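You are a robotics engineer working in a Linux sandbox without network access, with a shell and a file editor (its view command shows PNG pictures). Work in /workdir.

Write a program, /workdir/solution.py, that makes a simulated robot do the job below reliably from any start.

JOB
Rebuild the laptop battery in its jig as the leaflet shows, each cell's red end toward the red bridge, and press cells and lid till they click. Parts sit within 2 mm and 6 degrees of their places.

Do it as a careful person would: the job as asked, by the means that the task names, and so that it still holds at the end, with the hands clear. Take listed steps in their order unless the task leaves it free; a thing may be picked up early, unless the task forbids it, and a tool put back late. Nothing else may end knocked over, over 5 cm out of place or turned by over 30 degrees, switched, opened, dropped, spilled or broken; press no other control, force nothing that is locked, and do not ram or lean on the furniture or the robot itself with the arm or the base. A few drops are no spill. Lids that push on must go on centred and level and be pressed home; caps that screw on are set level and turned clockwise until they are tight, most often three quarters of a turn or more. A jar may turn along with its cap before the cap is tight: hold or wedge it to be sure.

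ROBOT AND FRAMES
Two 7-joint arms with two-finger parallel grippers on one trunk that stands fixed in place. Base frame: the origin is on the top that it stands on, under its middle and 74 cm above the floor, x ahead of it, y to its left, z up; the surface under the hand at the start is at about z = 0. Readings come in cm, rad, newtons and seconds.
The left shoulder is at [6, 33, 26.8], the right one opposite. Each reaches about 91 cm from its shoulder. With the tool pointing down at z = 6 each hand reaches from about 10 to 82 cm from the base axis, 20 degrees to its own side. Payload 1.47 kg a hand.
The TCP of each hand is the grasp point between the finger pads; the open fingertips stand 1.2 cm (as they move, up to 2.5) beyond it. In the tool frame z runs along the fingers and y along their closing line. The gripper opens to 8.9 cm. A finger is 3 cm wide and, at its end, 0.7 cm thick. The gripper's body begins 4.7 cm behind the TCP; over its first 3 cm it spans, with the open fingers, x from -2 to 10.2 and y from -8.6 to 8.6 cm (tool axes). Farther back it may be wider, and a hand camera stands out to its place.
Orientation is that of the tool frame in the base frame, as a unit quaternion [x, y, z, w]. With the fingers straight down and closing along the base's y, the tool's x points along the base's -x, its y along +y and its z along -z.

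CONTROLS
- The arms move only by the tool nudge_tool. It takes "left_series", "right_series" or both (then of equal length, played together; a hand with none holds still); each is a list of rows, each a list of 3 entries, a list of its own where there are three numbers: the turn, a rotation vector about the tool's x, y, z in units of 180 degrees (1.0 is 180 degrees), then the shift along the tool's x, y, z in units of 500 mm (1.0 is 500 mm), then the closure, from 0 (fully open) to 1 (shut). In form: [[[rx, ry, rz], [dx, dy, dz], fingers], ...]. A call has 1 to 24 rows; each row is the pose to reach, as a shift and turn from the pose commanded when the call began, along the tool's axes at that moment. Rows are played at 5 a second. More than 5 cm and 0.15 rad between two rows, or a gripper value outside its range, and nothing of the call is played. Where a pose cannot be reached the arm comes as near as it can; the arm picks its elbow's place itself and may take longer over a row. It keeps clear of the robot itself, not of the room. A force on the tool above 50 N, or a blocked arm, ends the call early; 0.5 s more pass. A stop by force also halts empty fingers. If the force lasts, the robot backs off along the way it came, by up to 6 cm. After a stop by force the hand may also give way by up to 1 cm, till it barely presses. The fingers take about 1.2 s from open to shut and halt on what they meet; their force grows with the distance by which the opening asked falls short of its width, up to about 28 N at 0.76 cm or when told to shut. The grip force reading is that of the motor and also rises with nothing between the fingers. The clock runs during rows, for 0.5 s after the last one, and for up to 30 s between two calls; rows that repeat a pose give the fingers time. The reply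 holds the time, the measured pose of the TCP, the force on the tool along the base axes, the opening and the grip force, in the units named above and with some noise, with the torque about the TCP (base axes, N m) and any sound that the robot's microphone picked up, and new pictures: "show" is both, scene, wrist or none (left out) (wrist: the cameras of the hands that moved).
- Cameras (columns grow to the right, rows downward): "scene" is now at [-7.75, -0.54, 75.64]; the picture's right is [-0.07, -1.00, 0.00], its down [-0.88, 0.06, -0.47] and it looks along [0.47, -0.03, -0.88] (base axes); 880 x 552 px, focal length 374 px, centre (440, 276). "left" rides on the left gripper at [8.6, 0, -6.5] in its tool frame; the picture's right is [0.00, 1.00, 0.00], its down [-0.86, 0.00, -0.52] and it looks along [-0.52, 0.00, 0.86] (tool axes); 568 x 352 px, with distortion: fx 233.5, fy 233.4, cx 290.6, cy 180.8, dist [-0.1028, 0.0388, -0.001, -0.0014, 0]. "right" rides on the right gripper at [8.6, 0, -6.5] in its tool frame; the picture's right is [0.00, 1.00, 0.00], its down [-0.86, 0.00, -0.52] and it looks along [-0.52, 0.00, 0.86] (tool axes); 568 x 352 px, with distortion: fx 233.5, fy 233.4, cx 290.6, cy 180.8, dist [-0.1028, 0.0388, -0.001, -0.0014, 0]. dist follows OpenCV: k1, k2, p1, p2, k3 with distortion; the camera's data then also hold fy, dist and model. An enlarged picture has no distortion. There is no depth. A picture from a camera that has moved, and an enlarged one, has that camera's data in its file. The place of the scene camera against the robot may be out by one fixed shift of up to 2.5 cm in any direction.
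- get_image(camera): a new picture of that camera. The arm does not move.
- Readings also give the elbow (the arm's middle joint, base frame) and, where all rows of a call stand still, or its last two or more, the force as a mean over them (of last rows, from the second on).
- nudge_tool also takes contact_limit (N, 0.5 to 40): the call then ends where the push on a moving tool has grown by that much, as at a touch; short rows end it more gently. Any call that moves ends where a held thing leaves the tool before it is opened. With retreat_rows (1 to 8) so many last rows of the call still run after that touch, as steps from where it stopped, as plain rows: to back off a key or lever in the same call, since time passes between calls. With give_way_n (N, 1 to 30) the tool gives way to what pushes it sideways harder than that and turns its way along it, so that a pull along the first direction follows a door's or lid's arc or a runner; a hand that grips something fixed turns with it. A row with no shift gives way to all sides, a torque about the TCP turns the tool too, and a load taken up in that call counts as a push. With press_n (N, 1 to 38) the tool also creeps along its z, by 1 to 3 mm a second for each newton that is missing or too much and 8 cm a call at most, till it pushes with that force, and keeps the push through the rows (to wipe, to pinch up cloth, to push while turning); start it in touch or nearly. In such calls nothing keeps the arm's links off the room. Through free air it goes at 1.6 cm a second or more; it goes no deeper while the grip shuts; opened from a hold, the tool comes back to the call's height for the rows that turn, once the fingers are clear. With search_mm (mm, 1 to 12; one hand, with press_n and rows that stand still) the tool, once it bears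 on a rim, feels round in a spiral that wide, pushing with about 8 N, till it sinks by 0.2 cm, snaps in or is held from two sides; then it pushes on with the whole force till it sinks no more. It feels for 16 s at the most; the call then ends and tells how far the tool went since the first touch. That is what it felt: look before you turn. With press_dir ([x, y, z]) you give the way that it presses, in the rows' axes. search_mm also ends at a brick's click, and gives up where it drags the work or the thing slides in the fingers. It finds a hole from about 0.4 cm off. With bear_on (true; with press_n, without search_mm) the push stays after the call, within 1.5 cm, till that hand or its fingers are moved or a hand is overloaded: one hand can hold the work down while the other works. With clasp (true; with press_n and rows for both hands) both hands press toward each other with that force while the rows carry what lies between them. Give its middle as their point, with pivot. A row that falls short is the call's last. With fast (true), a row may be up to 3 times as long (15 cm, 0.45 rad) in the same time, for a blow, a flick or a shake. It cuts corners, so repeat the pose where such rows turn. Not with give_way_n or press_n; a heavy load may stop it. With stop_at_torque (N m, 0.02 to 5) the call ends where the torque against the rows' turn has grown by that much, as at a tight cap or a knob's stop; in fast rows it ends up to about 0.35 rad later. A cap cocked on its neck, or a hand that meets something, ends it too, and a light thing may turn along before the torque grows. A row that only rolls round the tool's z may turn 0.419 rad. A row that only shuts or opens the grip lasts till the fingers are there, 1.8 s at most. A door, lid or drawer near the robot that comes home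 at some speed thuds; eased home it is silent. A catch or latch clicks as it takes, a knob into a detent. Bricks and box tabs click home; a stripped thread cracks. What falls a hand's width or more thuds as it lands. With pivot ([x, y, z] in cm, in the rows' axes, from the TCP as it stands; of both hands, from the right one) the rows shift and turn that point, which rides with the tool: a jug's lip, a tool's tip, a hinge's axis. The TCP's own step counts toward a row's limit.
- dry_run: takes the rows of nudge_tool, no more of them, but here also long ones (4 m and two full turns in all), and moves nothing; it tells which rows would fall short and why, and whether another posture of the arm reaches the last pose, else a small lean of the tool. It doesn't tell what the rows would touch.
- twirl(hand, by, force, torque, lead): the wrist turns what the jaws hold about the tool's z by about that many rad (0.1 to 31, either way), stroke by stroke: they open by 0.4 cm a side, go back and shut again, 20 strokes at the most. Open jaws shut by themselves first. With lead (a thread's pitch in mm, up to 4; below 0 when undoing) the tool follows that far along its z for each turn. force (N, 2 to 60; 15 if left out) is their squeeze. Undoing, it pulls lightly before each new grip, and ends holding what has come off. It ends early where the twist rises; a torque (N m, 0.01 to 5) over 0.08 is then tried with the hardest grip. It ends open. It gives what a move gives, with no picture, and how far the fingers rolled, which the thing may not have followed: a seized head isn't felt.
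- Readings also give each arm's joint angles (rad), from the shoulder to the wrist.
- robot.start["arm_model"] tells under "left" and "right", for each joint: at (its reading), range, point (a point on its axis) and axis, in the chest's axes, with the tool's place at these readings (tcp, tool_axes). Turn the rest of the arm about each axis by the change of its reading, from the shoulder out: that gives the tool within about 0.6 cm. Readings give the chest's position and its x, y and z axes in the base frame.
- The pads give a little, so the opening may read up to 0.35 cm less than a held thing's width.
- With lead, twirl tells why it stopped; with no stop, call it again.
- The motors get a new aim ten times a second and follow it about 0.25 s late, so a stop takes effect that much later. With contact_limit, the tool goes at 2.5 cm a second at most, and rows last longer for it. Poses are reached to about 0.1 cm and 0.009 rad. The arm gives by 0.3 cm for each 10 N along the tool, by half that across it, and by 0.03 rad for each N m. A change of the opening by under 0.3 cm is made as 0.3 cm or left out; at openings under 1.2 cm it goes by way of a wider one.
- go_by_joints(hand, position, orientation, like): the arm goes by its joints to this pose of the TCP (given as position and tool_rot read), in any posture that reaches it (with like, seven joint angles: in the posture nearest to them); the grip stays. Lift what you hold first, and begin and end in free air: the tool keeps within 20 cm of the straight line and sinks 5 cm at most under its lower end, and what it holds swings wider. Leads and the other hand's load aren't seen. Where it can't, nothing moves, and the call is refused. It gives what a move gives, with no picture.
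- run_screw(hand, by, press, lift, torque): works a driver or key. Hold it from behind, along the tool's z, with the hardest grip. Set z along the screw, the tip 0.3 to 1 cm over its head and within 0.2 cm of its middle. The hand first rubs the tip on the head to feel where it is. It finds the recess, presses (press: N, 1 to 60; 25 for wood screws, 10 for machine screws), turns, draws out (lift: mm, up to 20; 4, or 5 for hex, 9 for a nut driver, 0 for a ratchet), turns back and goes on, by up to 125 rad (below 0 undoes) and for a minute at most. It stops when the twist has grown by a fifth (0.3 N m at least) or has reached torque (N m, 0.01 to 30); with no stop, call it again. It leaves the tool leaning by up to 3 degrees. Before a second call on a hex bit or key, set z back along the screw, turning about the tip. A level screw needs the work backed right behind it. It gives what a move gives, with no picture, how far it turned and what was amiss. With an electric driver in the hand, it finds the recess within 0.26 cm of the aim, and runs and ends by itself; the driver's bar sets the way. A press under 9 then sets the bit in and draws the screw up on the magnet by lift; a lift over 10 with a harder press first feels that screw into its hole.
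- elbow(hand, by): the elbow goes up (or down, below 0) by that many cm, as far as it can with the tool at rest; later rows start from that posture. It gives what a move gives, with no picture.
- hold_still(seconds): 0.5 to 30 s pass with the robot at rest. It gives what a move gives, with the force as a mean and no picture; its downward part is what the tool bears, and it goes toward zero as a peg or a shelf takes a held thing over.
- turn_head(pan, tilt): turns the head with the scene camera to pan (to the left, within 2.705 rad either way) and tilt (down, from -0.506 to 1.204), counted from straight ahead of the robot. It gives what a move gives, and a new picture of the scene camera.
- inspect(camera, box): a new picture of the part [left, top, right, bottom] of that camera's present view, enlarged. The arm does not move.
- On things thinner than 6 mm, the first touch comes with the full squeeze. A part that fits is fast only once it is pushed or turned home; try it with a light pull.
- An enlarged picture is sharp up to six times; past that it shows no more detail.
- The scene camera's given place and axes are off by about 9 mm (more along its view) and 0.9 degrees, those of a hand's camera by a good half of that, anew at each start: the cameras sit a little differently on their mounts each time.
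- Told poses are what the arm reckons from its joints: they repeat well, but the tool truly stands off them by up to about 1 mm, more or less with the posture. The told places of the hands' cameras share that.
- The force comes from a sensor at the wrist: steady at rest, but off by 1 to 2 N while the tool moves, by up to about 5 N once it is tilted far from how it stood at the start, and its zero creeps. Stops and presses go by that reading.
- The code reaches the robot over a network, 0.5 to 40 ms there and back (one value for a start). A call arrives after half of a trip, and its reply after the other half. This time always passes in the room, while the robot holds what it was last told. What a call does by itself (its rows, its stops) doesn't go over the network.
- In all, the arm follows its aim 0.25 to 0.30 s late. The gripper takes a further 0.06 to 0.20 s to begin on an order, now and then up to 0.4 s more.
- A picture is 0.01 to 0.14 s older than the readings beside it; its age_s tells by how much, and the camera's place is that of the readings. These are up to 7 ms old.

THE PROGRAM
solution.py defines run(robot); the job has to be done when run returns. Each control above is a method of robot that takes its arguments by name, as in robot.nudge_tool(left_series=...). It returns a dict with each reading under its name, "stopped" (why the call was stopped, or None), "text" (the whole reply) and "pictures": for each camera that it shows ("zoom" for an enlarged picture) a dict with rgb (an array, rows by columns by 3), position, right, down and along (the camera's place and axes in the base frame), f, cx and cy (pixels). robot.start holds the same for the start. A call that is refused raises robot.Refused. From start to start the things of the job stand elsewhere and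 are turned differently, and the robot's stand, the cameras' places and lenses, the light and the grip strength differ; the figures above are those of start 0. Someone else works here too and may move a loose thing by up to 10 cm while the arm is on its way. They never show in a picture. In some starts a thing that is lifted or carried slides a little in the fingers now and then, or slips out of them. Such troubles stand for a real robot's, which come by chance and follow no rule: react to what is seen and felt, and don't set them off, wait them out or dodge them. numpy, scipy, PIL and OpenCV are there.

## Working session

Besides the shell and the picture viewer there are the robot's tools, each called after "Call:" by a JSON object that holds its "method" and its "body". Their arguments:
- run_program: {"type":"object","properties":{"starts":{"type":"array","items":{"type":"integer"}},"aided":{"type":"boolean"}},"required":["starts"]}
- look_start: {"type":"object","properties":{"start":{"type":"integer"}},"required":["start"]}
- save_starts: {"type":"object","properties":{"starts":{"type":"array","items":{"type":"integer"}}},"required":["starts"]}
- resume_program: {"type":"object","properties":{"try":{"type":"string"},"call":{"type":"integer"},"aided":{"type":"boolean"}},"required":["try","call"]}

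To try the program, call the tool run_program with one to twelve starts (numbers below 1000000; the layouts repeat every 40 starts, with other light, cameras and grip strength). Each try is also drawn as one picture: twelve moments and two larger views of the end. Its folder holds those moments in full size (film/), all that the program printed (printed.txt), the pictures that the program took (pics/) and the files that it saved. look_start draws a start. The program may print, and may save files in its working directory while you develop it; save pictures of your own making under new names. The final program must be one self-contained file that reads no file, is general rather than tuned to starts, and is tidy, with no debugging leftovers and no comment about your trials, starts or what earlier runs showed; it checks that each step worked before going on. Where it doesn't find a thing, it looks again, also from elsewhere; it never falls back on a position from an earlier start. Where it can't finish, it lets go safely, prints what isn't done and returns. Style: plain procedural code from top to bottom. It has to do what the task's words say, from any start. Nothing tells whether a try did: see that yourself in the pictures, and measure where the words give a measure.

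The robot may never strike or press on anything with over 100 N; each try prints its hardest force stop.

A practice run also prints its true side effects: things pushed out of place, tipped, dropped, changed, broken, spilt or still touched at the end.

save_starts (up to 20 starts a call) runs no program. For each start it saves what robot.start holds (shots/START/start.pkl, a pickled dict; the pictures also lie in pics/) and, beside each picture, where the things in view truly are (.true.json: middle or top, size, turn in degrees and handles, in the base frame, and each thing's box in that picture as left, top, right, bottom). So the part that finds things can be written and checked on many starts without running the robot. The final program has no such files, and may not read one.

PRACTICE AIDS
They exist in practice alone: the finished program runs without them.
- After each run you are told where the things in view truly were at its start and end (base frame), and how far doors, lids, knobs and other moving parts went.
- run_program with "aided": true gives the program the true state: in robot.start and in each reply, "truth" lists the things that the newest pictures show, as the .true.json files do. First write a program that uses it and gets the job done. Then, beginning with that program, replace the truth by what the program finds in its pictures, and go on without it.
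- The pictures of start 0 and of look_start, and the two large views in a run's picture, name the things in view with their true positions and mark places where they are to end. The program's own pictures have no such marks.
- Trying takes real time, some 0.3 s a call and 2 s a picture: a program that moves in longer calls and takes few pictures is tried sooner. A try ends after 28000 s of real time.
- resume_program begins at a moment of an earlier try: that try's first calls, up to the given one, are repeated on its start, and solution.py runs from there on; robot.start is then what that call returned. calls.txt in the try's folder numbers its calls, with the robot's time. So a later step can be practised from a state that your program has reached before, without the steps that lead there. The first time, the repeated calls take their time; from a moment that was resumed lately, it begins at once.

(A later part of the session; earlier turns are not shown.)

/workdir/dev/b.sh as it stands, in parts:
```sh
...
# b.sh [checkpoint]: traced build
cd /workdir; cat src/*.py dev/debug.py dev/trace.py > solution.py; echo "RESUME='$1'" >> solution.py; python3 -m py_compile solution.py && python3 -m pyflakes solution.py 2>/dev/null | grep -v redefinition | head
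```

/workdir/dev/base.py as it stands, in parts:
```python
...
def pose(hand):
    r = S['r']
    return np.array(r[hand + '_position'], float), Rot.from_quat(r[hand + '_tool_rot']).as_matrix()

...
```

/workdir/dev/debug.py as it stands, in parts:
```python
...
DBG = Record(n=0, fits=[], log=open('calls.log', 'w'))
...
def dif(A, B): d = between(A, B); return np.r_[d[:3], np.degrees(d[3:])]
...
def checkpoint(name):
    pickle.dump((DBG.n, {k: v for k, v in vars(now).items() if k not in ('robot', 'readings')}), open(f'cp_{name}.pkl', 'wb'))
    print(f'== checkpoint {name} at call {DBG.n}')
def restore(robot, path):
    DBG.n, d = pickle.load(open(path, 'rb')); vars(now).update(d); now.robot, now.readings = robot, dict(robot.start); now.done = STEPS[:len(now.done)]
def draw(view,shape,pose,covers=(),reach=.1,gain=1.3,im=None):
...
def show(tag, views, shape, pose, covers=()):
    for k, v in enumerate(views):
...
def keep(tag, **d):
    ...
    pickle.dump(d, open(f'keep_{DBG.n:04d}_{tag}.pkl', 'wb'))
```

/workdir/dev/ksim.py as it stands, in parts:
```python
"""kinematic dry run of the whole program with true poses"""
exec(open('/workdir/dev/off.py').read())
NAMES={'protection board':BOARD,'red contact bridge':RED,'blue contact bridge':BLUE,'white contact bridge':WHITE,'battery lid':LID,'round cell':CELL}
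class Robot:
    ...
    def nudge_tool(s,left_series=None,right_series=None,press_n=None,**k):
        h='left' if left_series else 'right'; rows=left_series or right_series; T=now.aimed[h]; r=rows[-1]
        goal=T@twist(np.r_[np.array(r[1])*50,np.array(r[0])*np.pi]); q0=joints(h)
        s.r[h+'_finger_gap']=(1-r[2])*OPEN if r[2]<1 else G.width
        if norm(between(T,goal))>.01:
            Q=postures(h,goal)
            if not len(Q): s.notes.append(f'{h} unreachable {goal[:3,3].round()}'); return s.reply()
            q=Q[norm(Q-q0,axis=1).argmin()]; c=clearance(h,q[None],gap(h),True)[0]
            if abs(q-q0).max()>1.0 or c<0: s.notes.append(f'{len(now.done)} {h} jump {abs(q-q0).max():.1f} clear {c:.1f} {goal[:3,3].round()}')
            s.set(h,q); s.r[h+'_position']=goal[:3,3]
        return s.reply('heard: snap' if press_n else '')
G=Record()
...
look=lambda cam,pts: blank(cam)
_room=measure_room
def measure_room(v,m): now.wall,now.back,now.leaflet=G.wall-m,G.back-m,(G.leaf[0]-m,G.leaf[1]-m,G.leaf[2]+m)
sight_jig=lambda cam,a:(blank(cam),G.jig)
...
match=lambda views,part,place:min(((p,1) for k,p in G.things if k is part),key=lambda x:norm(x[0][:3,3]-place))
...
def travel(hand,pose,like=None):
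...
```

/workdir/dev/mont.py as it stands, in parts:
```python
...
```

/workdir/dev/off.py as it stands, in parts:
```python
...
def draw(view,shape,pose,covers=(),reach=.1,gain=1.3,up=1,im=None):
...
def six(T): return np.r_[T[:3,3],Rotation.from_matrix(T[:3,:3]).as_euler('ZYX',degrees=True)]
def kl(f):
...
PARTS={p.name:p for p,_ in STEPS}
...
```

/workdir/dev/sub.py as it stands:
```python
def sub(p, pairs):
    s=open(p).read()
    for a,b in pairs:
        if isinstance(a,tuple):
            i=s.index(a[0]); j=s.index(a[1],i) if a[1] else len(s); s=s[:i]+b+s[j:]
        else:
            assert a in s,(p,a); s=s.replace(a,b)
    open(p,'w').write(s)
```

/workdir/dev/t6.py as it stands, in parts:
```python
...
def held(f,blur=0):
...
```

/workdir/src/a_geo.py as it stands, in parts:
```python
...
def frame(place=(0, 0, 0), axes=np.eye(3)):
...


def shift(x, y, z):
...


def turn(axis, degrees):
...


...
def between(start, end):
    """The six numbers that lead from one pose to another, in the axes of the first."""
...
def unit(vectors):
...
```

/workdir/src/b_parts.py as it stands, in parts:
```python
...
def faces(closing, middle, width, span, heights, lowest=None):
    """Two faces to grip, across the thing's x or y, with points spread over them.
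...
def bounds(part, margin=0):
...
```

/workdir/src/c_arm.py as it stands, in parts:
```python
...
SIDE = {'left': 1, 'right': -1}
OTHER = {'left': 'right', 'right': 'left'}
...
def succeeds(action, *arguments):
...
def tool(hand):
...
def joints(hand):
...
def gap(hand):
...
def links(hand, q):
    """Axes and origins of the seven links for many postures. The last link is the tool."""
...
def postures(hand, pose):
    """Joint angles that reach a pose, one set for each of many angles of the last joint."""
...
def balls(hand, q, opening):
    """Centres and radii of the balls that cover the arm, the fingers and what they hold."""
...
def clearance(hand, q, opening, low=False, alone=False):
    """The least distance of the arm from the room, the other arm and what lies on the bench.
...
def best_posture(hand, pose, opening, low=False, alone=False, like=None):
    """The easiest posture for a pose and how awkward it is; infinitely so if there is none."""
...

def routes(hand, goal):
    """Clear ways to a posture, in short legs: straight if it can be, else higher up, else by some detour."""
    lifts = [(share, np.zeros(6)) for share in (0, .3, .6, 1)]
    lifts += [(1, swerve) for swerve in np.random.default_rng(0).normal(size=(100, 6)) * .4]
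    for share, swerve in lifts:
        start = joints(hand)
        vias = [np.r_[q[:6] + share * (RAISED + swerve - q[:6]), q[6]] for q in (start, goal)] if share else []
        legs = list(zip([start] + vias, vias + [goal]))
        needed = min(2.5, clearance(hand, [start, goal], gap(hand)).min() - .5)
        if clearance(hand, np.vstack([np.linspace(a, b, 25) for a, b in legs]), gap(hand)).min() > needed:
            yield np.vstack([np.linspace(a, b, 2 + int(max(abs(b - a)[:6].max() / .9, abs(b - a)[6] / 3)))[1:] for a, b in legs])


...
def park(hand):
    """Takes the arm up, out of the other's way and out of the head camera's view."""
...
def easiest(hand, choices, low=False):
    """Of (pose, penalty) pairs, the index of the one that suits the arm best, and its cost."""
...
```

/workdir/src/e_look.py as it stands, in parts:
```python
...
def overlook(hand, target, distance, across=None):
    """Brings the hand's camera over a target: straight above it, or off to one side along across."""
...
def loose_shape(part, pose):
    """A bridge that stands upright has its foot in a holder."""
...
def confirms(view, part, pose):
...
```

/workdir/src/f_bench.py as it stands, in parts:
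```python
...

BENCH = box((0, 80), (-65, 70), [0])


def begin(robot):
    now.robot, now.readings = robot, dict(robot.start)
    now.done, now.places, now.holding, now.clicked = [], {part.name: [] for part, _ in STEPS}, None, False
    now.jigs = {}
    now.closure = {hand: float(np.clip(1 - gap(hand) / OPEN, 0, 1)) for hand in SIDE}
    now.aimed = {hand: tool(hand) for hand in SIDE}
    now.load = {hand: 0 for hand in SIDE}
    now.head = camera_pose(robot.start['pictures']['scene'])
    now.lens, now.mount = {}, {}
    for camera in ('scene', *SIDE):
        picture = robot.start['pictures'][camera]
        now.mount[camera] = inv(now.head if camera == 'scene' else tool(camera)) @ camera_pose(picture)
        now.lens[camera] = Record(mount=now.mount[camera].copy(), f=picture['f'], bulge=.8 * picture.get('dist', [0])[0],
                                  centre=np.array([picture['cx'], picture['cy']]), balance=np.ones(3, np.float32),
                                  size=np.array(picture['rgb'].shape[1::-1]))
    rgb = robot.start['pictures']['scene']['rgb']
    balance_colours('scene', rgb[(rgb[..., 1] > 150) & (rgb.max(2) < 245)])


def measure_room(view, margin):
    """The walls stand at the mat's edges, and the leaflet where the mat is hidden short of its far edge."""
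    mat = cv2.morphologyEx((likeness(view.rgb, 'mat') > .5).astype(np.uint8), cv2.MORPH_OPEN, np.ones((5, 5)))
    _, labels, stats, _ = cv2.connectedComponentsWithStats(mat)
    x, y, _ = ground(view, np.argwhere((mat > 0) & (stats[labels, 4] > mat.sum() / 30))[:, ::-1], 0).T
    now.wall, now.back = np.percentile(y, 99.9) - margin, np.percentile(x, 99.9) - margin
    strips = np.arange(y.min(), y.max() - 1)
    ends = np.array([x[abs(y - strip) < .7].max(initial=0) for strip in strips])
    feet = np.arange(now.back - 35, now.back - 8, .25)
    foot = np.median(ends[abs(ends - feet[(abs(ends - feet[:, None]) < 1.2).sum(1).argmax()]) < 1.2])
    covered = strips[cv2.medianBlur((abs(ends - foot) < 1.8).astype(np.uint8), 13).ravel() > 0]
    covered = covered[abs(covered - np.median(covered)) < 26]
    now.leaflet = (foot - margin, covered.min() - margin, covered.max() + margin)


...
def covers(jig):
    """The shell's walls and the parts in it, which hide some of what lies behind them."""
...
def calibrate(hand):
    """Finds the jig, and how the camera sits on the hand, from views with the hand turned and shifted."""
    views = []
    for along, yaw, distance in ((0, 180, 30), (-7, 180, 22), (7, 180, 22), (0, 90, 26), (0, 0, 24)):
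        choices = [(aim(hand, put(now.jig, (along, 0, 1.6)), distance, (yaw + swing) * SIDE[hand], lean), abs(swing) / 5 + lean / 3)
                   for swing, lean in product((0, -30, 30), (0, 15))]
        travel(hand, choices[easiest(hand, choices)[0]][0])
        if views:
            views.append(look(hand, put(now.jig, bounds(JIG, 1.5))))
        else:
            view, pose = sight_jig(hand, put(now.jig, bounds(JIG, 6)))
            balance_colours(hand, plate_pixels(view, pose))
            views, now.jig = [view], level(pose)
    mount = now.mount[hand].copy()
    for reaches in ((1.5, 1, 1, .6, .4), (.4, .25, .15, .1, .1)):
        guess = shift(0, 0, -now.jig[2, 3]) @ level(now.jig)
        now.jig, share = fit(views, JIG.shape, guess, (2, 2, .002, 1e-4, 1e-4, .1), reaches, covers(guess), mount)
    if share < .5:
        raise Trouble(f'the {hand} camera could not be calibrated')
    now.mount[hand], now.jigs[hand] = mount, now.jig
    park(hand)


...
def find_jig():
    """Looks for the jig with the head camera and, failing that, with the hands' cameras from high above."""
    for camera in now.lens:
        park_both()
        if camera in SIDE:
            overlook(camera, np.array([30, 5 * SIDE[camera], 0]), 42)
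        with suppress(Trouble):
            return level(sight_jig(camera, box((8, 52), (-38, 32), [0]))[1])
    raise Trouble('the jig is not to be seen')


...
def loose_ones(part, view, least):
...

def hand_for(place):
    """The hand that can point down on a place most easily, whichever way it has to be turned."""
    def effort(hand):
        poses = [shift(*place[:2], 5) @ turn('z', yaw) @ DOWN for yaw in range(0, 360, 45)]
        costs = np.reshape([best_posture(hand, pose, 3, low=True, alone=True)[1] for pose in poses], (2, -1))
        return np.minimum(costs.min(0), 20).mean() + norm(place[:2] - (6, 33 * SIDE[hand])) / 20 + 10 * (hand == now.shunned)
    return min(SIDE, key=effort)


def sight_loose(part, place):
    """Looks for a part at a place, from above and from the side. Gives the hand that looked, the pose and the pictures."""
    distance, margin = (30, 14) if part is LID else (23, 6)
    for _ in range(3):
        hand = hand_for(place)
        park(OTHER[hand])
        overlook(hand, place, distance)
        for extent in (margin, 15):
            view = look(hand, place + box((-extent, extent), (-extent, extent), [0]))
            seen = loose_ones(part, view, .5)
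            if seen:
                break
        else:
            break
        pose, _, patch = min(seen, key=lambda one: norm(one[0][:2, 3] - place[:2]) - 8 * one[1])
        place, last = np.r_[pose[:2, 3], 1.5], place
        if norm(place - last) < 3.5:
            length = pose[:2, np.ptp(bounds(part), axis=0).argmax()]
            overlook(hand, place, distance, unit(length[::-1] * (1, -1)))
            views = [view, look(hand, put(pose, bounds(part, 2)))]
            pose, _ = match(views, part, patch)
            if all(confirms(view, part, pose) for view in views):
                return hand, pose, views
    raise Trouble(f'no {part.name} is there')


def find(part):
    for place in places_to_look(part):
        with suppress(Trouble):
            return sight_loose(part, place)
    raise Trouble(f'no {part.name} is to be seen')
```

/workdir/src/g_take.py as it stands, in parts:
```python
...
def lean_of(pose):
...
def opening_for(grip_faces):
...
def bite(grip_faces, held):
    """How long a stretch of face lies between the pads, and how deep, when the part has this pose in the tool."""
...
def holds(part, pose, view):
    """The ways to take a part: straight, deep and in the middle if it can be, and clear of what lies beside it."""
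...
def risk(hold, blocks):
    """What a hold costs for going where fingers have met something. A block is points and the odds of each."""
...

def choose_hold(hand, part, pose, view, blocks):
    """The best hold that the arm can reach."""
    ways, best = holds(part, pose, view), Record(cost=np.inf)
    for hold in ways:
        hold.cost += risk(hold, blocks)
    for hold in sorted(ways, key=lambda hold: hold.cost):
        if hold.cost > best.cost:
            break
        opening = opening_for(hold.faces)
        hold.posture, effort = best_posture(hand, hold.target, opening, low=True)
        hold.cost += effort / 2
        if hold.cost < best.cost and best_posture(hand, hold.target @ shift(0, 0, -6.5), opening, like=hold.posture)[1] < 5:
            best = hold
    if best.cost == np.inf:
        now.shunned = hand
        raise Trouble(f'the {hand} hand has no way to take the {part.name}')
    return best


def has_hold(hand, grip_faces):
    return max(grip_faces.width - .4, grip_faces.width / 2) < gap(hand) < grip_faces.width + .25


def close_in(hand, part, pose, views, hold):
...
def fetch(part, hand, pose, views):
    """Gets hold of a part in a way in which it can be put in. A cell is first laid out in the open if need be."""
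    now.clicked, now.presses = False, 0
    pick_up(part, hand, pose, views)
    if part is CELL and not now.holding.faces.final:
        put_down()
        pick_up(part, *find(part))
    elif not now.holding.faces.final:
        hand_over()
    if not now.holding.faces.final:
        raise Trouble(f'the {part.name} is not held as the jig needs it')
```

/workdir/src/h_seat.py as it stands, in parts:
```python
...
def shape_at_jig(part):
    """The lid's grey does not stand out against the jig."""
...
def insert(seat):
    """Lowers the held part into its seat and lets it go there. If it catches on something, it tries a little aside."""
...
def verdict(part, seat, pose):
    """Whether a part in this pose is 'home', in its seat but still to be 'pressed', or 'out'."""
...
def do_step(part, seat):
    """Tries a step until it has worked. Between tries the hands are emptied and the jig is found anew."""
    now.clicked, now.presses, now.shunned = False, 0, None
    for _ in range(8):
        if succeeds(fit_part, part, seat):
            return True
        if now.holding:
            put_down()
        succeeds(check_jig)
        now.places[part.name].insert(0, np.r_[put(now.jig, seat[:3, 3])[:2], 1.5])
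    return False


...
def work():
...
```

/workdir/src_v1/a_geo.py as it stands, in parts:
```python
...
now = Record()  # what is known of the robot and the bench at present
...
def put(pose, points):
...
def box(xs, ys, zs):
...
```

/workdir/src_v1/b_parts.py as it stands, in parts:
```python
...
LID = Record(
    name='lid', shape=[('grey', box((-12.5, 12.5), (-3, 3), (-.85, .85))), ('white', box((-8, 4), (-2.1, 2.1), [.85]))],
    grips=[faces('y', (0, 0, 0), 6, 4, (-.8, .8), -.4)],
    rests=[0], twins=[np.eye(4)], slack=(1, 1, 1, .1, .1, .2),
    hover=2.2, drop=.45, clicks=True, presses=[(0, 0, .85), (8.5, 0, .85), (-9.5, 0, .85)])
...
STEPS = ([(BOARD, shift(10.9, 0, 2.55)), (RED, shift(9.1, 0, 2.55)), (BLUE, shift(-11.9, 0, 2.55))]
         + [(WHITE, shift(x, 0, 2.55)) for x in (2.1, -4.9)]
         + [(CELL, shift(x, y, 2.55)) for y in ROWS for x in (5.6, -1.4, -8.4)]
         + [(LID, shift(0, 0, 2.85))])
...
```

```bash
cd /workdir && python3 - <<'E'
import sys; sys.path.insert(0,'/workdir/dev')
from sub import sub
sub('src/c_arm.py',[(("    lifts = [(share","        start = joints(hand)"),'''    lifts = [(margin, share, np.zeros(6)) for margin in (2.5, 1) for share in (0, .3, .6, 1)]
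    lifts += [(1, 1, swerve) for swerve in np.random.default_rng(0).normal(size=(100, 6)) * .4]
    for margin, share, swerve in lifts:
'''),("needed = min(2.5, clear","needed = min(margin, clear")])
sub('src/f_bench.py',[("    now.wall, now.back = np.percentile(y, 99.9) - margin, np.percentile(x, 99.9) - margin","    now.wall, now.back = max(np.percentile(y, 99.9) - margin, ELBOW_ROOM), np.percentile(x, 99.9) - margin"),
("BENCH = box((0, 80), (-65, 70), [0])\n","BENCH = box((0, 80), (-65, 70), [0])\nELBOW_ROOM = 49  # a wall cannot be nearer than the left arm's own width\n")])
sub('dev/ksim.py',[("=G.wall-m,G.back","=max(G.wall-m,49),G.back")])
E
(python3 dev/ksim.py "range(0,20)" 250 > /tmp/k1 &  python3 dev/ksim.py "range(20,40)" 250 > /tmp/k2; wait); cat /tmp/k1 /tmp/k2 | sed 's/calls //; s/path //'
```

```text
0 done 12 331 82 8s r1 r1 l2 l2 r1 l2 r2 l1 l1 l2 l1 r1 | 
1 done 12 334 79 7s r1 r1 l1 l1 r2 l1 r2 r2 l2 l2 l1 r2 | 6 right jump 1.1 clear 5.7 [28.  1. 10.]
2 done 12 330 87 8s r2 r1 l1 r3 r1 r2 r2 l1 r2 l1 l1 r1 | 6 right jump 1.2 clear 7.7 [33. -4.  8.]
3 done 12 325 81 8s r1 r1 l1 r2 r1 r2 r1 l2 l1 l1 l1 r1 | 5 right jump 1.2 clear 6.2 [33. -6.  7.] ; 9 left jump 1.1 clear 7.3 [29.  1.  8.]
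4 done 12 324 84 8s r2 r1 l1 r2 r1 l2 r1 r3 l1 l2 l1 r1 | 6 right jump 1.2 clear 7.7 [33. -4.  8.]
5 done 12 325 82 8s r1 r1 l1 r2 r1 l2 l1 l2 r3 l2 l1 r1 | 9 left jump 1.1 clear 7.5 [29.  1.  8.]
6 done 12 324 78 8s r1 r1 l1 r3 r1 r2 l2 l2 l1 l1 l2 r1 | 10 left jump 0.1 clear -0.0 [49. 16.  5.] ; 10 left jump 0.2 clear -0.0 [49. 16. 11.]
7 done 12 327 83 8s r2 r1 l1 r2 r1 r3 l2 r2 l2 l1 l2 r1 | 
8 done 12 326 84 8s r1 r1 l1 r3 r1 l1 l2 l2 r3 l1 l2 r1 | 0 right jump 1.2 clear 7.3 [ 44. -24.   8.]
9 done 12 348 91 10s r1 r1 l1 l1 r2 l1 r2 l2 l1 l3 r2 r2 | 6 the right arm has no clear way in travel ; 6 right jump 1.1 clear 5.7 [28.  1. 10.] ; 9 left jump 1.2 clear 3.7 [24.  0.  6.] ; 10 the right arm has no clear way in travel
10 done 12 326 79 8s r1 r1 l2 l1 r1 l2 r2 l2 l2 l1 l1 r1 | 
11 done 12 321 78 9s r2 r1 l1 r2 r1 l3 r2 l2 l1 l1 l1 r1 | 8 left jump 1.1 clear 5.6 [40. 17.  6.]
12 done 12 323 83 8s r1 r1 l1 r3 r1 r2 l2 l1 r2 l1 l1 r1 | 
13 done 12 346 90 8s r1 r2 l3 l2 l1 l2 r2 l2 r3 l1 l1 r2 | 7 left jump 0.3 clear -0.2 [15.  8. 11.] ; 11 right jump 0.8 clear -0.3 [26. -1.  9.] ; 11 right jump 0.2 clear -0.6 [26. -1.  6.] ; 11 right jump 0.2 clear -0.3 [26. -1.  9.] ; 11 right jump 0.1 clear -0.4 [26. -1. 11.]
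14 done 12 329 80 8s r2 r1 l1 r2 r1 r2 l2 l2 r3 l1 l2 r1 | 
15 done 12 327 84 7s r1 r1 l1 r3 r1 r2 r2 l2 r2 l1 l1 r1 | 
16 done 12 338 82 8s r2 r1 l2 r3 r1 l2 l1 l1 l2 l4 l1 r1 | 7 left jump 0.2 clear -0.2 [44. 30.  3.]
17 done 12 337 87 8s r1 r2 l3 l2 l1 l2 r2 r2 r2 l2 l1 r2 | 11 right jump 0.8 clear -0.3 [26. -1.  9.] ; 11 right jump 0.2 clear -0.6 [26. -1.  6.] ; 11 right jump 0.2 clear -0.3 [26. -1.  9.] ; 11 right jump 0.1 clear -0.4 [26. -1. 11.]
18 done 12 325 80 8s r1 r1 l1 r3 r1 l1 l2 r3 l3 l2 l4 r1 | 
19 done 12 374 94 11s r1 r1 l2 l1 l1 l3 l1 l2 r8 r1 l3 l7 r1 r2 | 8 right jump 0.0 clear -0.1 [10. 18.  5.] ; 8 right jump 0.1 clear -0.6 [10. 19. 11.] ; 9 left jump 0.5 clear -1.2 [45. 20. 11.] ; 10 right jump 1.0 clear 2.7 [24.  3. 10.]
20 done 12 322 79 8s r2 r1 l1 r2 r1 l3 l2 r2 l2 l3 l1 r1 | 9 left jump 1.0 clear 6.3 [29.  3.  7.]
21 done 12 335 82 7s r3 r1 l2 l1 l1 l1 l4 r3 r2 l1 l1 r2 | 
22 done 12 342 88 8s r1 r1 l3 l2 r2 r3 r2 l2 l1 l2 l1 r2 | 11 right jump 0.8 clear -0.3 [26. -1.  9.] ; 11 right jump 0.2 clear -0.6 [26. -1.  6.] ; 11 right jump 0.2 clear -0.3 [26. -1.  9.] ; 11 right jump 0.1 clear -0.4 [26. -1. 11.]
23 done 12 329 86 8s r2 r1 l1 r3 r1 r2 r3 l2 l1 l1 l1 r1 | 
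24 done 12 335 86 7s r2 r2 l3 l2 l1 l2 r3 l2 l2 l2 l1 r2 | 0 right jump 1.1 clear 2.6 [ 26. -21.   7.] ; 7 left jump 0.3 clear -0.3 [18. 10. 12.] ; 9 left jump 1.4 clear 1.4 [40. 19.  6.] ; 11 right jump 0.8 clear -0.3 [26. -1.  9.] ; 11 right jump 0.2 clear -0.6 [26. -1.  6.] ; 11 right jump 0.2 clear -0.3 
25 done 12 327 84 9s r1 r1 l1 r3 r1 r2 r3 l1 l2 l2 l1 r1 | 
26 done 12 332 84 8s r2 r1 l2 l2 r2 l2 l2 r3 l2 l1 l1 r1 | 5 left jump 0.2 clear -0.6 [38. 28. 11.] ; 7 right jump 0.0 clear -0.0 [15. 18.  5.] ; 7 right jump 0.1 clear -0.4 [15. 18. 11.] ; 8 left jump 0.3 clear -0.1 [17.  9. 11.]
27 done 12 328 80 8s r1 r1 l2 l1 r1 r4 l1 l2 l1 l1 l1 r1 | 
28 done 12 335 80 8s r2 r1 l1 l1 r2 r2 r4 r2 r3 l3 l1 r2 | 
29 done 12 320 81 8s r1 r1 l1 r2 r1 l1 r2 l2 l2 l1 l1 r1 | 
30 done 12 323 78 8s r1 r1 r2 r1 r1 l4 l1 l2 l1 l4 l1 r1 | 
31 done 12 334 86 9s r1 r1 l1 r2 r1 r2 r2 r2 l4 l2 l1 r1 | 6 right jump 1.2 clear 7.7 [33. -4.  8.]
32 done 12 324 80 8s r1 r1 l1 r2 r1 l2 l4 l2 r3 l1 l1 r1 | 
33 done 12 325 81 8s r1 r1 l1 r3 r1 r2 l2 l2 l1 l1 l2 r1 | 
34 done 12 324 82 7s r1 r1 l1 r2 r1 r2 r2 l1 l2 l1 l1 r1 | 6 right jump 1.2 clear 7.7 [33. -4.  8.]
35 done 12 324 82 7s r1 r1 l1 r2 r1 r2 r2 r3 l1 l1 l1 r1 | 5 right jump 1.4 clear 6.2 [33. -6.  7.] ; 9 left jump 1.1 clear 7.3 [29.  1.  8.]
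36 done 12 326 81 8s r2 r2 l1 r2 r1 l2 r2 l2 l2 l2 l1 r1 | 
37 done 12 322 78 7s r1 r1 l2 l1 r1 r2 l2 l2 l1 l2 l1 r1 | 
38 done 12 331 86 8s r2 r1 l1 r3 r1 l3 r2 l1 l1 l1 l2 r1 | 
39 done 12 328 83 8s r1 r1 l1 r3 r1 l1 r5 l2 l1 l3 l3 r1 | 6 right jump 0.1 clear -0.1 [14. 22.  5.] ; 6 right jump 0.2 clear -0.3 [14. 21. 11.]
```

```bash
cd /workdir && sed -i 's|norm(place\[:2\] - (6, 33 \* SIDE\[hand\])) / 20|norm(place[:2] - (6, 33 * SIDE[hand])) / 10|' src/f_bench.py && python3 - <<'E'
s=open('dev/ksim.py').read()
s=s.replace("            if abs(q-q0).max()>1.0 or c<0: s.notes.append(f'{len(now.done)} {h} jump {abs(q-q0).max():.1f} clear {c:.1f} {goal[:3,3].round()}')",
"""            if c<-.1:
                C,r=balls(h,q,gap(h)); x,y,z=C[0].T; foot,right,left=now.leaflet
                D={'wall':now.wall-y-r,'leaf':np.max([.93*(foot+.4*z-x),right-y,y-left,z-27],0)-r,'table':(z-2-r)[:-4]}
                k=min(D,key=lambda k:D[k].min()); k=f'{k}{D[k].argmin()}' if D[k].min()<c+.01 else 'robot'
                s.notes.append(f'{len(now.done)} {h[0]} {k} {c:.1f} z{goal[2,3]:.0f}')""")
open('dev/ksim.py','w').write(s)
E
(python3 dev/ksim.py "range(0,20)" 250 > /tmp/k1 &  python3 dev/ksim.py "range(20,40)" 250 > /tmp/k2; wait); cat /tmp/k1 /tmp/k2 | sed -E 's/calls //; s/path [0-9]+ [0-9]+s//' | grep -E '\| .|[4-9] [lr|]|done [0-9] |done 1[01]'
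```

```text
9 done 12 348  r1 r1 l1 l1 r2 l1 r2 l2 l1 l3 r2 r2 | 6 the right arm has no clear way in travel ; 10 the right arm has no clear way in travel
13 done 12 346  r1 r2 l3 l2 r3 l2 r2 l2 r3 l1 l1 r2 | 7 l wall8 -0.2 z11 ; 11 r robot -0.3 z9 ; 11 r robot -0.6 z6 ; 11 r robot -0.3 z9 ; 11 r robot -0.4 z11
16 done 12 338  r2 r1 l2 r3 r1 l2 l1 l1 l2 l4 l1 r1 | 7 l wall8 -0.2 z3
17 done 12 335  r1 r2 l3 l2 r3 l2 r2 r2 l3 l2 l1 r2 | 11 r robot -0.3 z9 ; 11 r robot -0.6 z6 ; 11 r robot -0.3 z9 ; 11 r robot -0.4 z11
18 done 12 325  r1 r1 l1 r3 r1 l1 l2 r3 l3 l2 l4 r1 | 
19 done 12 372  r1 r1 l2 l1 r3 l3 l1 l2 r8 r1 l3 l7 r1 r2 | 8 r robot -0.6 z11 ; 9 l wall8 -1.2 z11
21 done 12 333  r3 r1 l2 l1 r3 l1 l4 r3 l3 l1 l1 r2 | 
22 done 12 342  r1 r1 l3 l2 r2 r3 r2 l2 l1 l2 l1 r2 | 11 r robot -0.3 z9 ; 11 r robot -0.6 z6 ; 11 r robot -0.3 z9 ; 11 r robot -0.4 z11
24 done 12 335  r2 r2 l3 l2 r3 l2 r3 l2 l2 l2 l1 r2 | 7 l wall8 -0.3 z12 ; 11 r robot -0.3 z9 ; 11 r robot -0.6 z6 ; 11 r robot -0.3 z9 ; 11 r robot -0.4 z11
26 done 12 332  r2 r1 l2 r3 r1 l2 l2 r3 l2 l1 l1 r1 | 5 l wall8 -0.6 z11 ; 7 r robot -0.4 z11
27 done 12 350  r1 r1 l2 r3 r1 l11 r1 l1 l2 l1 l1 l1 r1 | 5 l robot -1.8 z10 ; 5 l robot -2.6 z11
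28 done 12 335  r2 r1 l1 l1 r2 r2 r4 r2 r3 l3 l1 r2 | 
30 done 12 323  r1 r1 r2 r1 r1 l4 l1 l2 l1 l4 l1 r1 | 
31 done 12 332  r1 r1 l1 r2 r1 r2 l3 r2 l4 l2 l1 r1 | 
32 done 12 325  r1 r1 r2 r2 r1 l2 l4 l2 r3 l1 l1 r1 | 
39 done 12 328  r1 r1 l1 r3 r1 l1 r5 l2 l1 l3 l3 r1 | 6 r robot -0.3 z11
```

```bash
cd /workdir && cat > dev/t22.py <<'E'
exec(open('/workdir/dev/off.py').read())
import re
now.load={'left':0,'right':0}
for run in sys.argv[1:]:
    last={}; D=[]; W=[]
    for blk in re.split(r'(?m)^#',open(f'runs/{run}/calls.log').read())[1:]:
        for h in SIDE:
            m=re.search(h+r'_joint angles: (\[.*\])',blk)
            if not m: continue
            q=np.array(eval(m.group(1)))
            if h in last and 'nudge' in blk[:20] and h+'_series' in blk.splitlines()[0]:
                a,o=links(h,q); Q=postures(h,frame(o[0,6],a[0,6]))
                if len(Q):
                    p=Q[norm(Q-last[h],axis=1).argmin()]; D.append((norm(links(h,p)[1][0,3]-o[0,3]),int(blk.split()[0]),h,last[h][2],p[2],q[2]))
            if h=='left': C,r=balls(h,q,5); W.append(((C[0,:,1]+r).max(),int(blk.split()[0])))
            last[h]=q
    D.sort(reverse=True); print(run,'elbow drift',[tuple(round(float(x),2) if not isinstance(x,str) else x for x in d) for d in D[:4]],'median',np.median([d[0] for d in D]).round(2)); print('  max y',[(round(float(a),1),b) for a,b in sorted(W)[-3:]], re.findall('room .*',open(f'runs/{run}/printed.txt').read())[-1])
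E
python3 dev/t22.py 015_start2 015_start4 015_start19
```

```text
015_start2 elbow drift [(4.85, 216.0, 'right', -0.07, -0.47, -0.02), (4.45, 217.0, 'right', -0.02, -0.43, -0.02), (1.77, 215.0, 'right', -0.15, 0.05, -0.07), (0.71, 189.0, 'left', 0.14, 0.1, 0.17)] median 0.17
  max y [(51.2, 355), (52.3, 220), (52.8, 219)] room [ 54.73  73.99  52.58 -27.63  10.97]
015_start4 elbow drift [(0.98, 522.0, 'right', 0.24, 1.56, 0.24), (0.55, 533.0, 'right', 0.15, 0.23, 0.32), (0.54, 375.0, 'left', 0.26, 0.24, 0.18), (0.53, 164.0, 'left', -0.0, -0.02, -0.0)] median 0.17
  max y [(53.9, 137), (53.9, 138), (53.9, 123)] room [ 54.22  74.37  52.94 -26.21  15.39]
015_start19 elbow drift [(2.02, 409.0, 'left', 0.36, 1.57, 0.37), (0.8, 488.0, 'right', 0.25, 0.26, 0.47), (0.61, 494.0, 'right', 0.46, 0.34, 0.46), (0.57, 492.0, 'right', 0.46, 0.34, 0.46)] median 0.18
  max y [(51.2, 85), (51.2, 81), (51.2, 73)] room [ 54.4   68.68  48.47 -24.99  14.61]
```

```bash
cd /workdir && cat > /tmp/e5.py <<'E'
import sys; sys.path.insert(0,'/workdir/dev')
from sub import sub
sub('src/f_bench.py',[("    now.jigs = {}\n","    now.jigs, now.setbacks = {}, []\n"),
(" / 10 + 10 * (hand == now.shunned)"," / 12 + 10 * setbacks(hand, place)"),
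("def hand_for(",'''def setbacks(hand, place):
    """How often a hand has failed to take something at a place."""
    return sum(other == hand and norm(where[:2] - place[:2]) < 2 for other, where in now.setbacks)


def hand_for(''')])
sub('src/h_seat.py',[("now.clicked, now.presses, now.shunned = False, 0, None","now.clicked, now.presses = False, 0")])
sub('src/c_arm.py',[("def routes(",'''def crowding(hand, posture, pose, opening):
    """How much room the arm would lack after a straight move from a posture to a pose."""
    q = postures(hand, pose)
    return max(-clearance(hand, q[norm(q - posture, axis=1).argmin()], opening, low=True)[0], 0) if len(q) else np.inf


def routes(''')])
sub('src/g_take.py',[(("def choose_hold(","def has_hold("),'''def choose_hold(hand, part, pose, view, blocks):
    """The best hold that the arm can reach and lift from. If that is far from the best there is, the other hand gets a turn."""
    ways, best = holds(part, pose, view), Record(cost=np.inf)
    for hold in ways:
        hold.cost += risk(hold, blocks)
    ways.sort(key=lambda hold: hold.cost)
    bearable = (ways[0].cost if ways else 0) + 7 + 20 * setbacks(hand, pose[:3, 3])
    for hold in ways:
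        if hold.cost > min(best.cost, bearable):
            break
        opening = opening_for(hold.faces)
        hold.posture, effort = best_posture(hand, hold.target, opening, low=True)
        hold.cost += effort / 2
        if hold.cost < best.cost and best_posture(hand, hold.target @ shift(0, 0, -6.5), opening, like=hold.posture)[1] < 5:
            hold.cost += 6 * crowding(hand, hold.posture, shift(0, 0, 6) @ hold.target @ shift(0, 0, -3), opening)
            best = min(best, hold, key=lambda hold: hold.cost)
    if best.cost > bearable:
        now.setbacks.append((hand, pose[:3, 3]))
        raise Trouble(f'the {hand} hand has no good way to take the {part.name}')
    return best


'''),("    now.shunned = hand\n","    now.setbacks.append((hand, pose[:3, 3]))\n")])
s=open('dev/trace.py').read()
open('dev/trace.py','w').write('''
LIMIT, MAXT, DBG.troubles, DBG.out = 1500, 12, [], open('trace.txt', 'w')
_print = print
def print(*a, file=None): _print(*a, file=DBG.out, flush=True)
def wrap(name, after=None, before=None):
    f = globals()[name]
    def g(*a, **k):
        if before: before(*a, **k)
        t = time.process_time()
        r = f(*a, **k)
        if after: after(r, *a, **k)
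        if time.process_time() - t > 8 and name not in ('fit_part', 'get_bearings', 'pick_up', 'insert'): say(name, 'cpu', round(time.process_time() - t, 1))
        return r
    g.__name__ = name
    globals()[name] = g
def say(*a): print(f'#{DBG.n} t={now.readings.get("clock", 0):.0f}', *a)
def r2(x): return np.round(x, 2)
_fit = fit
def fit(views, shape, guess, slack, *a, **k):
    r = _fit(views, shape, guess, slack, *a, **k)
    DBG.fits.append((views, shape, r[0], r[1], k.get('covers', a[1] if len(a) > 1 else ()))); del DBG.fits[:-40]
    return r
def showlast(tag, i=-1):
    v, sh, p, s, c = DBG.fits[i]; show(tag, v, sh, p, c); return round(float(s), 2)
def shares(fs): return [round(float(f[3]), 2) for f in fs]
_call2 = call
def call(control, **a):
    if DBG.n > LIMIT: raise SystemExit('call limit')
    r = _call2(control, **a)
    for line in r['text'].splitlines():
        if line.startswith('heard'): say(line, a.get('press_n', ''))
    if r.get('stopped') and not (a.get('contact_limit') and 'left the tool' not in r['stopped']): say('STOP', control, r['stopped'][:150])
    return r
_Trouble = Trouble
class Trouble(_Trouble):
    def __init__(self, m):
        super().__init__(m); say('TROUBLE', m); DBG.troubles.append(f'{DBG.n}:{m}')
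        if len(DBG.troubles) > MAXT: raise SystemExit('too many troubles')
wrap('measure_room', lambda r, *a: say('room', r2([now.wall, now.back, *now.leaflet])))
wrap('calibrate', lambda r, hand: say('cal', hand, r2(six(now.jig)), r2(dif(now.lens[hand].mount, now.mount[hand])), showlast('cal'), r2(now.lens[hand].balance)))
wrap('get_bearings', lambda r: checkpoint('0'))
wrap('check_jig', lambda r: say('check jig', r2(six(now.jig))))
wrap('survey', lambda r, parts: say('survey', ' '.join(k + ':' + ''.join('(%.0f,%.0f)' % tuple(p[:2]) for p in v) for k, v in now.places.items())))
def _spot(r, view, part):
    if view.covers:
        im = None
        for p, s, _ in r: im = draw(view, loose_shape(part, p), p, im=im)
        if im is None: im = np.clip(view.rgb, 0, 255).astype(np.uint8)
        cv2.imwrite(f'fit_{DBG.n:04d}_spot.jpg', im[..., ::-1]); say('spot', part.name, [round(float(x[1]), 2) for x in r])
        keep('spot', views=[view], part=part.name, r=r)
wrap('spot', _spot)
def _match(r, views, part, place):
    if len(views) > 1:
        show('match', views, loose_shape(part, r[0]), r[0]); say('match', part.name, r2(six(r[0])), r2(r[1])); keep('match', views=views, part=part.name, place=place, pose=r[0])
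wrap('match', _match)
wrap('choose_hold', lambda h, hand, part, pose, *a: say('hold', hand, f'cost {h.cost:.1f} final {h.faces.final} width {h.faces.width} lean {lean_of(h.target):.0f} bite {r2(bite(h.faces, h.held))} held', r2(six(h.held))))
_refine = refine
def refine(part, pose, views):
    try: return _refine(part, pose, views)
    finally:
        v, sh, p, s, c = DBG.fits[-2]
        show('close', views, sh, p, c); say('refine', r2(dif(pose, p)), shares(DBG.fits[-2:]))
        keep('close', views=views, part=part.name, pose=p, guess=pose)
wrap('reach_in', lambda r, hand, pose, hold: say('reach', r, r2(dif(hold.held, inv(tool(hand)) @ pose @ hold.twin))))
wrap('grasp', lambda r, hand, *a: say('grasp gap', gap(hand)))
_both = look_from_both
def look_from_both(hand, part, seat):
    try: DBG.views = _both(hand, part, seat); return DBG.views
    finally:
        say('  jig', r2(six(now.jig)), shares(DBG.fits[-2:]), r2(dif(now.jig, DBG.fits[-1][2])))
        for i in (-2, -1): showlast(f'jig{i + 2}', i)
        DBG.fits.clear()
_held = sight_held
def sight_held(seat):
    h = now.holding; h0 = h.held.copy(); DBG.views = None
    try: _held(seat)
    finally:
        if DBG.views:
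            show('held', DBG.views, shape_at_jig(h.part), DBG.views[0].tool @ h.held)
            say('  held moved', r2(dif(frame(h0[:3, 3]), frame(h.held[:3, 3]) @ frame(axes=h.held[:3, :3] @ h0[:3, :3].T))), shares(DBG.fits))
            keep('held', views=DBG.views, part=h.part.name, held0=h0, held=h.held, jig=now.jig, seat=seat)
_seated = sight_seated
def sight_seated(hand, part, seat):
    r, DBG.views = now.jig @ seat, None
    try: r = _seated(hand, part, seat); return r
    finally:
        if DBG.views:
            show('mis', DBG.views, shape_at_jig(part), r, covers(now.jig))
            say('  seated', r2(dif(now.jig @ seat, r)), shares(DBG.fits), verdict(part, seat, r)); keep('mis', views=DBG.views, part=part.name, jig=now.jig, seat=seat)
wrap('let_go', None, lambda: say('  let go at', r2(six(inv(now.jig) @ tool(now.holding.hand) @ now.holding.held))))
wrap('press', None, lambda *a: say('  press'))
wrap('hand_over', None, lambda *a: say('hand over'))
wrap('put_down', None, lambda *a: say('put down'))
wrap('do_step', None, lambda part, seat: (checkpoint(f'{len(now.done)}_{DBG.n}'), say('STEP', len(now.done), part.name)))
_run = run
def run(robot):
    try:
        if RESUME:
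            restore(robot, RESUME); work()
        else: _run(robot)
    except BaseException: _print(traceback.format_exc()[-700:])
    say('END'); _print('done', len(now.done), 'calls', DBG.n, '; '.join(DBG.troubles)[:500])
''')
sub('dev/debug.py',[("now.done = STEPS[:len(now.done)]","now.done = STEPS[:len(now.done)]")])
E
python3 /tmp/e5.py; python3 dev/ksim.py "[19,27,26,39]" 250; dev/b.sh; cat > dev/t23.py <<'E'
exec(open('/workdir/dev/off.py').read())
R={}
for f in sorted(glob.glob('runs/015_*/keep_*_held.pkl')):
    d=kl(f); part=PARTS[d['part']]; now.holding=Record(part=part,held=d['held0'],hand='left'); look_from_both=lambda *a:d['views']
    S=[]; _f=globals().get('_f',fit)
    def fit(*a,**k): r=_f(*a,**k); S.append(r[1]); return r
    try: sight_held(d['seat'])
    except Trouble: print(f,'FAIL'); continue
    e=between(d['held'],now.holding.held); R.setdefault(part.name,[]).append(np.r_[abs(e[:3]),np.degrees(abs(e[3:])),max(S),len(S)])
    if norm(e[:3])>.12 or len(S)>1: print(f[9:27],part.name,e[:3].round(2),np.degrees(e[3:]).round(1),np.round(S[:4],2),len(S),round(max(S),2))
for k,v in R.items(): print(k,len(v),np.median(v,0).round(2))
E
python3 dev/t23.py
```

```text
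19 done 10 calls 712 path 346 125s r1 r1 l2 l1 r3 l3 l1 l2 l7 r1 l3 | 8 the right hand has no good way to take the cell in pick_up ; 10 the left arm has no clear way in travel ; 10 the left arm has no clear way in travel ; 10 the left arm has no clear way in travel ; 10 the left arm has no clear way in travel ; 10 the 
27 done 12 calls 345 path 82 9s r1 r1 l2 r3 r1 r7 r2 l1 l2 l1 l1 l1 r1 | 
26 done 12 calls 333 path 85 8s r2 r1 l2 r3 r1 l2 l3 r3 l3 l1 l1 r1 | 
39 done 12 calls 327 path 84 7s r1 r1 l1 r3 r1 l1 r5 l2 l1 l3 l3 r1 | 
start19/keep_0180_ white bridge [-0.02 -0.01  0.01] [ 0.2 -0.2  0.4] [0.65 0.65 0.64 0.65] 18 0.65
start2/keep_0283_h white bridge [-0.02  0.    0.01] [-0.3 -0.1 -0.5] [0.65 0.62 0.62 0.62] 18 0.65
start2/keep_0308_h white bridge [-0.02 -0.02 -0.  ] [-0.3  0.1  0.5] [0.53 0.53 0.53 0.55] 18 0.55
start4/keep_0144_h white bridge [-0.01 -0.    0.  ] [-0.3 -0.3 -0.4] [0.65 0.64 0.65 0.65] 18 0.65
start4/keep_0169_h white bridge [-0.01 -0.01 -0.  ] [-0.1  0.2  0.2] [0.6  0.61 0.61 0.62] 18 0.62
start4/keep_0508_h lid [ 0. -0.  0.] [ 0.2  0.  -0. ] [0.4  0.89] 2 0.89
board 3 [0.   0.   0.   0.02 0.47 0.04 0.93 1.  ]
red bridge 12 [0.01 0.   0.   0.11 0.22 0.15 0.88 1.  ]
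blue bridge 3 [0.   0.   0.   0.05 0.13 0.06 0.87 1.  ]
white bridge 6 [ 0.02  0.01  0.    0.27  0.15  0.42  0.65 18.  ]
cell 32 [0.   0.   0.   0.05 0.04 0.08 0.76 1.  ]
lid 3 [0.   0.   0.   0.23 0.01 0.   0.89 1.  ]
```

```bash
cd /workdir && python3 - <<'E'
import sys; sys.path.insert(0,'/workdir/dev')
from sub import sub
sub('src/e_look.py',[("""straight above it, or off to one side along across.\"\"\"""","""straight above it, or off to one side along across.

    Tells whether the arm got there.
    \"\"\""""),
("    travel(hand, choices[easiest(hand, choices)[0]][0])\n","""    arrived = succeeds(travel, hand, choices[easiest(hand, choices)[0]][0])
    if not arrived:
        now.setbacks.append((hand, target))
    return arrived
""")])
sub('src/f_bench.py',[(("def sight_loose(","def find("),'''def sight_loose(part, place):
    """Looks for a part at a place, from above and from the side. Gives the hand that looked, the pose and the pictures."""
    distance, margin = (30, 14) if part is LID else (23, 6)
    for _ in range(4):
        hand = hand_for(place)
        park(OTHER[hand])
        if not overlook(hand, place, distance):
            continue
        for extent in (margin, 15):
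            view = look(hand, place + box((-extent, extent), (-extent, extent), [0]))
            seen = loose_ones(part, view, .5)
            if seen:
                break
        else:
            return None
        pose, _, patch = min(seen, key=lambda one: norm(one[0][:2, 3] - place[:2]) - 8 * one[1])
        place, last = np.r_[pose[:2, 3], 1.5], place
        length = pose[:2, np.ptp(bounds(part), axis=0).argmax()]
        if norm(place - last) < 3.5 and overlook(hand, place, distance, unit(length[::-1] * (1, -1))):
            views = [view, look(hand, put(pose, bounds(part, 2)))]
            pose, _ = match(views, part, patch)
            if all(confirms(view, part, pose) for view in views):
                return hand, pose, views
    return None


'''),('''        with suppress(Trouble):
            return sight_loose(part, place)
''','''        sighting = sight_loose(part, place)
        if sighting:
            return sighting
'''),('"""How often a hand has failed to take something at a place."""','"""How often a hand has failed to get at a place."""')])
E
python3 dev/ksim.py "[19,9]" 450; dev/b.sh
```

```text
19 done 12 calls 383 path 103 14s r1 r1 l2 l1 r3 l3 l1 l2 l7 r1 l3 r8 r1 r2 | 8 the right hand has no good way to take the cell in pick_up ; 10 the left arm has no clear way in travel
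9 done 12 calls 338 path 83 9s r1 r1 l1 l1 r2 l1 l3 r2 l2 l1 l3 r2 | 6 the right arm has no clear way in travel ; 6 the right arm has no clear way in travel
```

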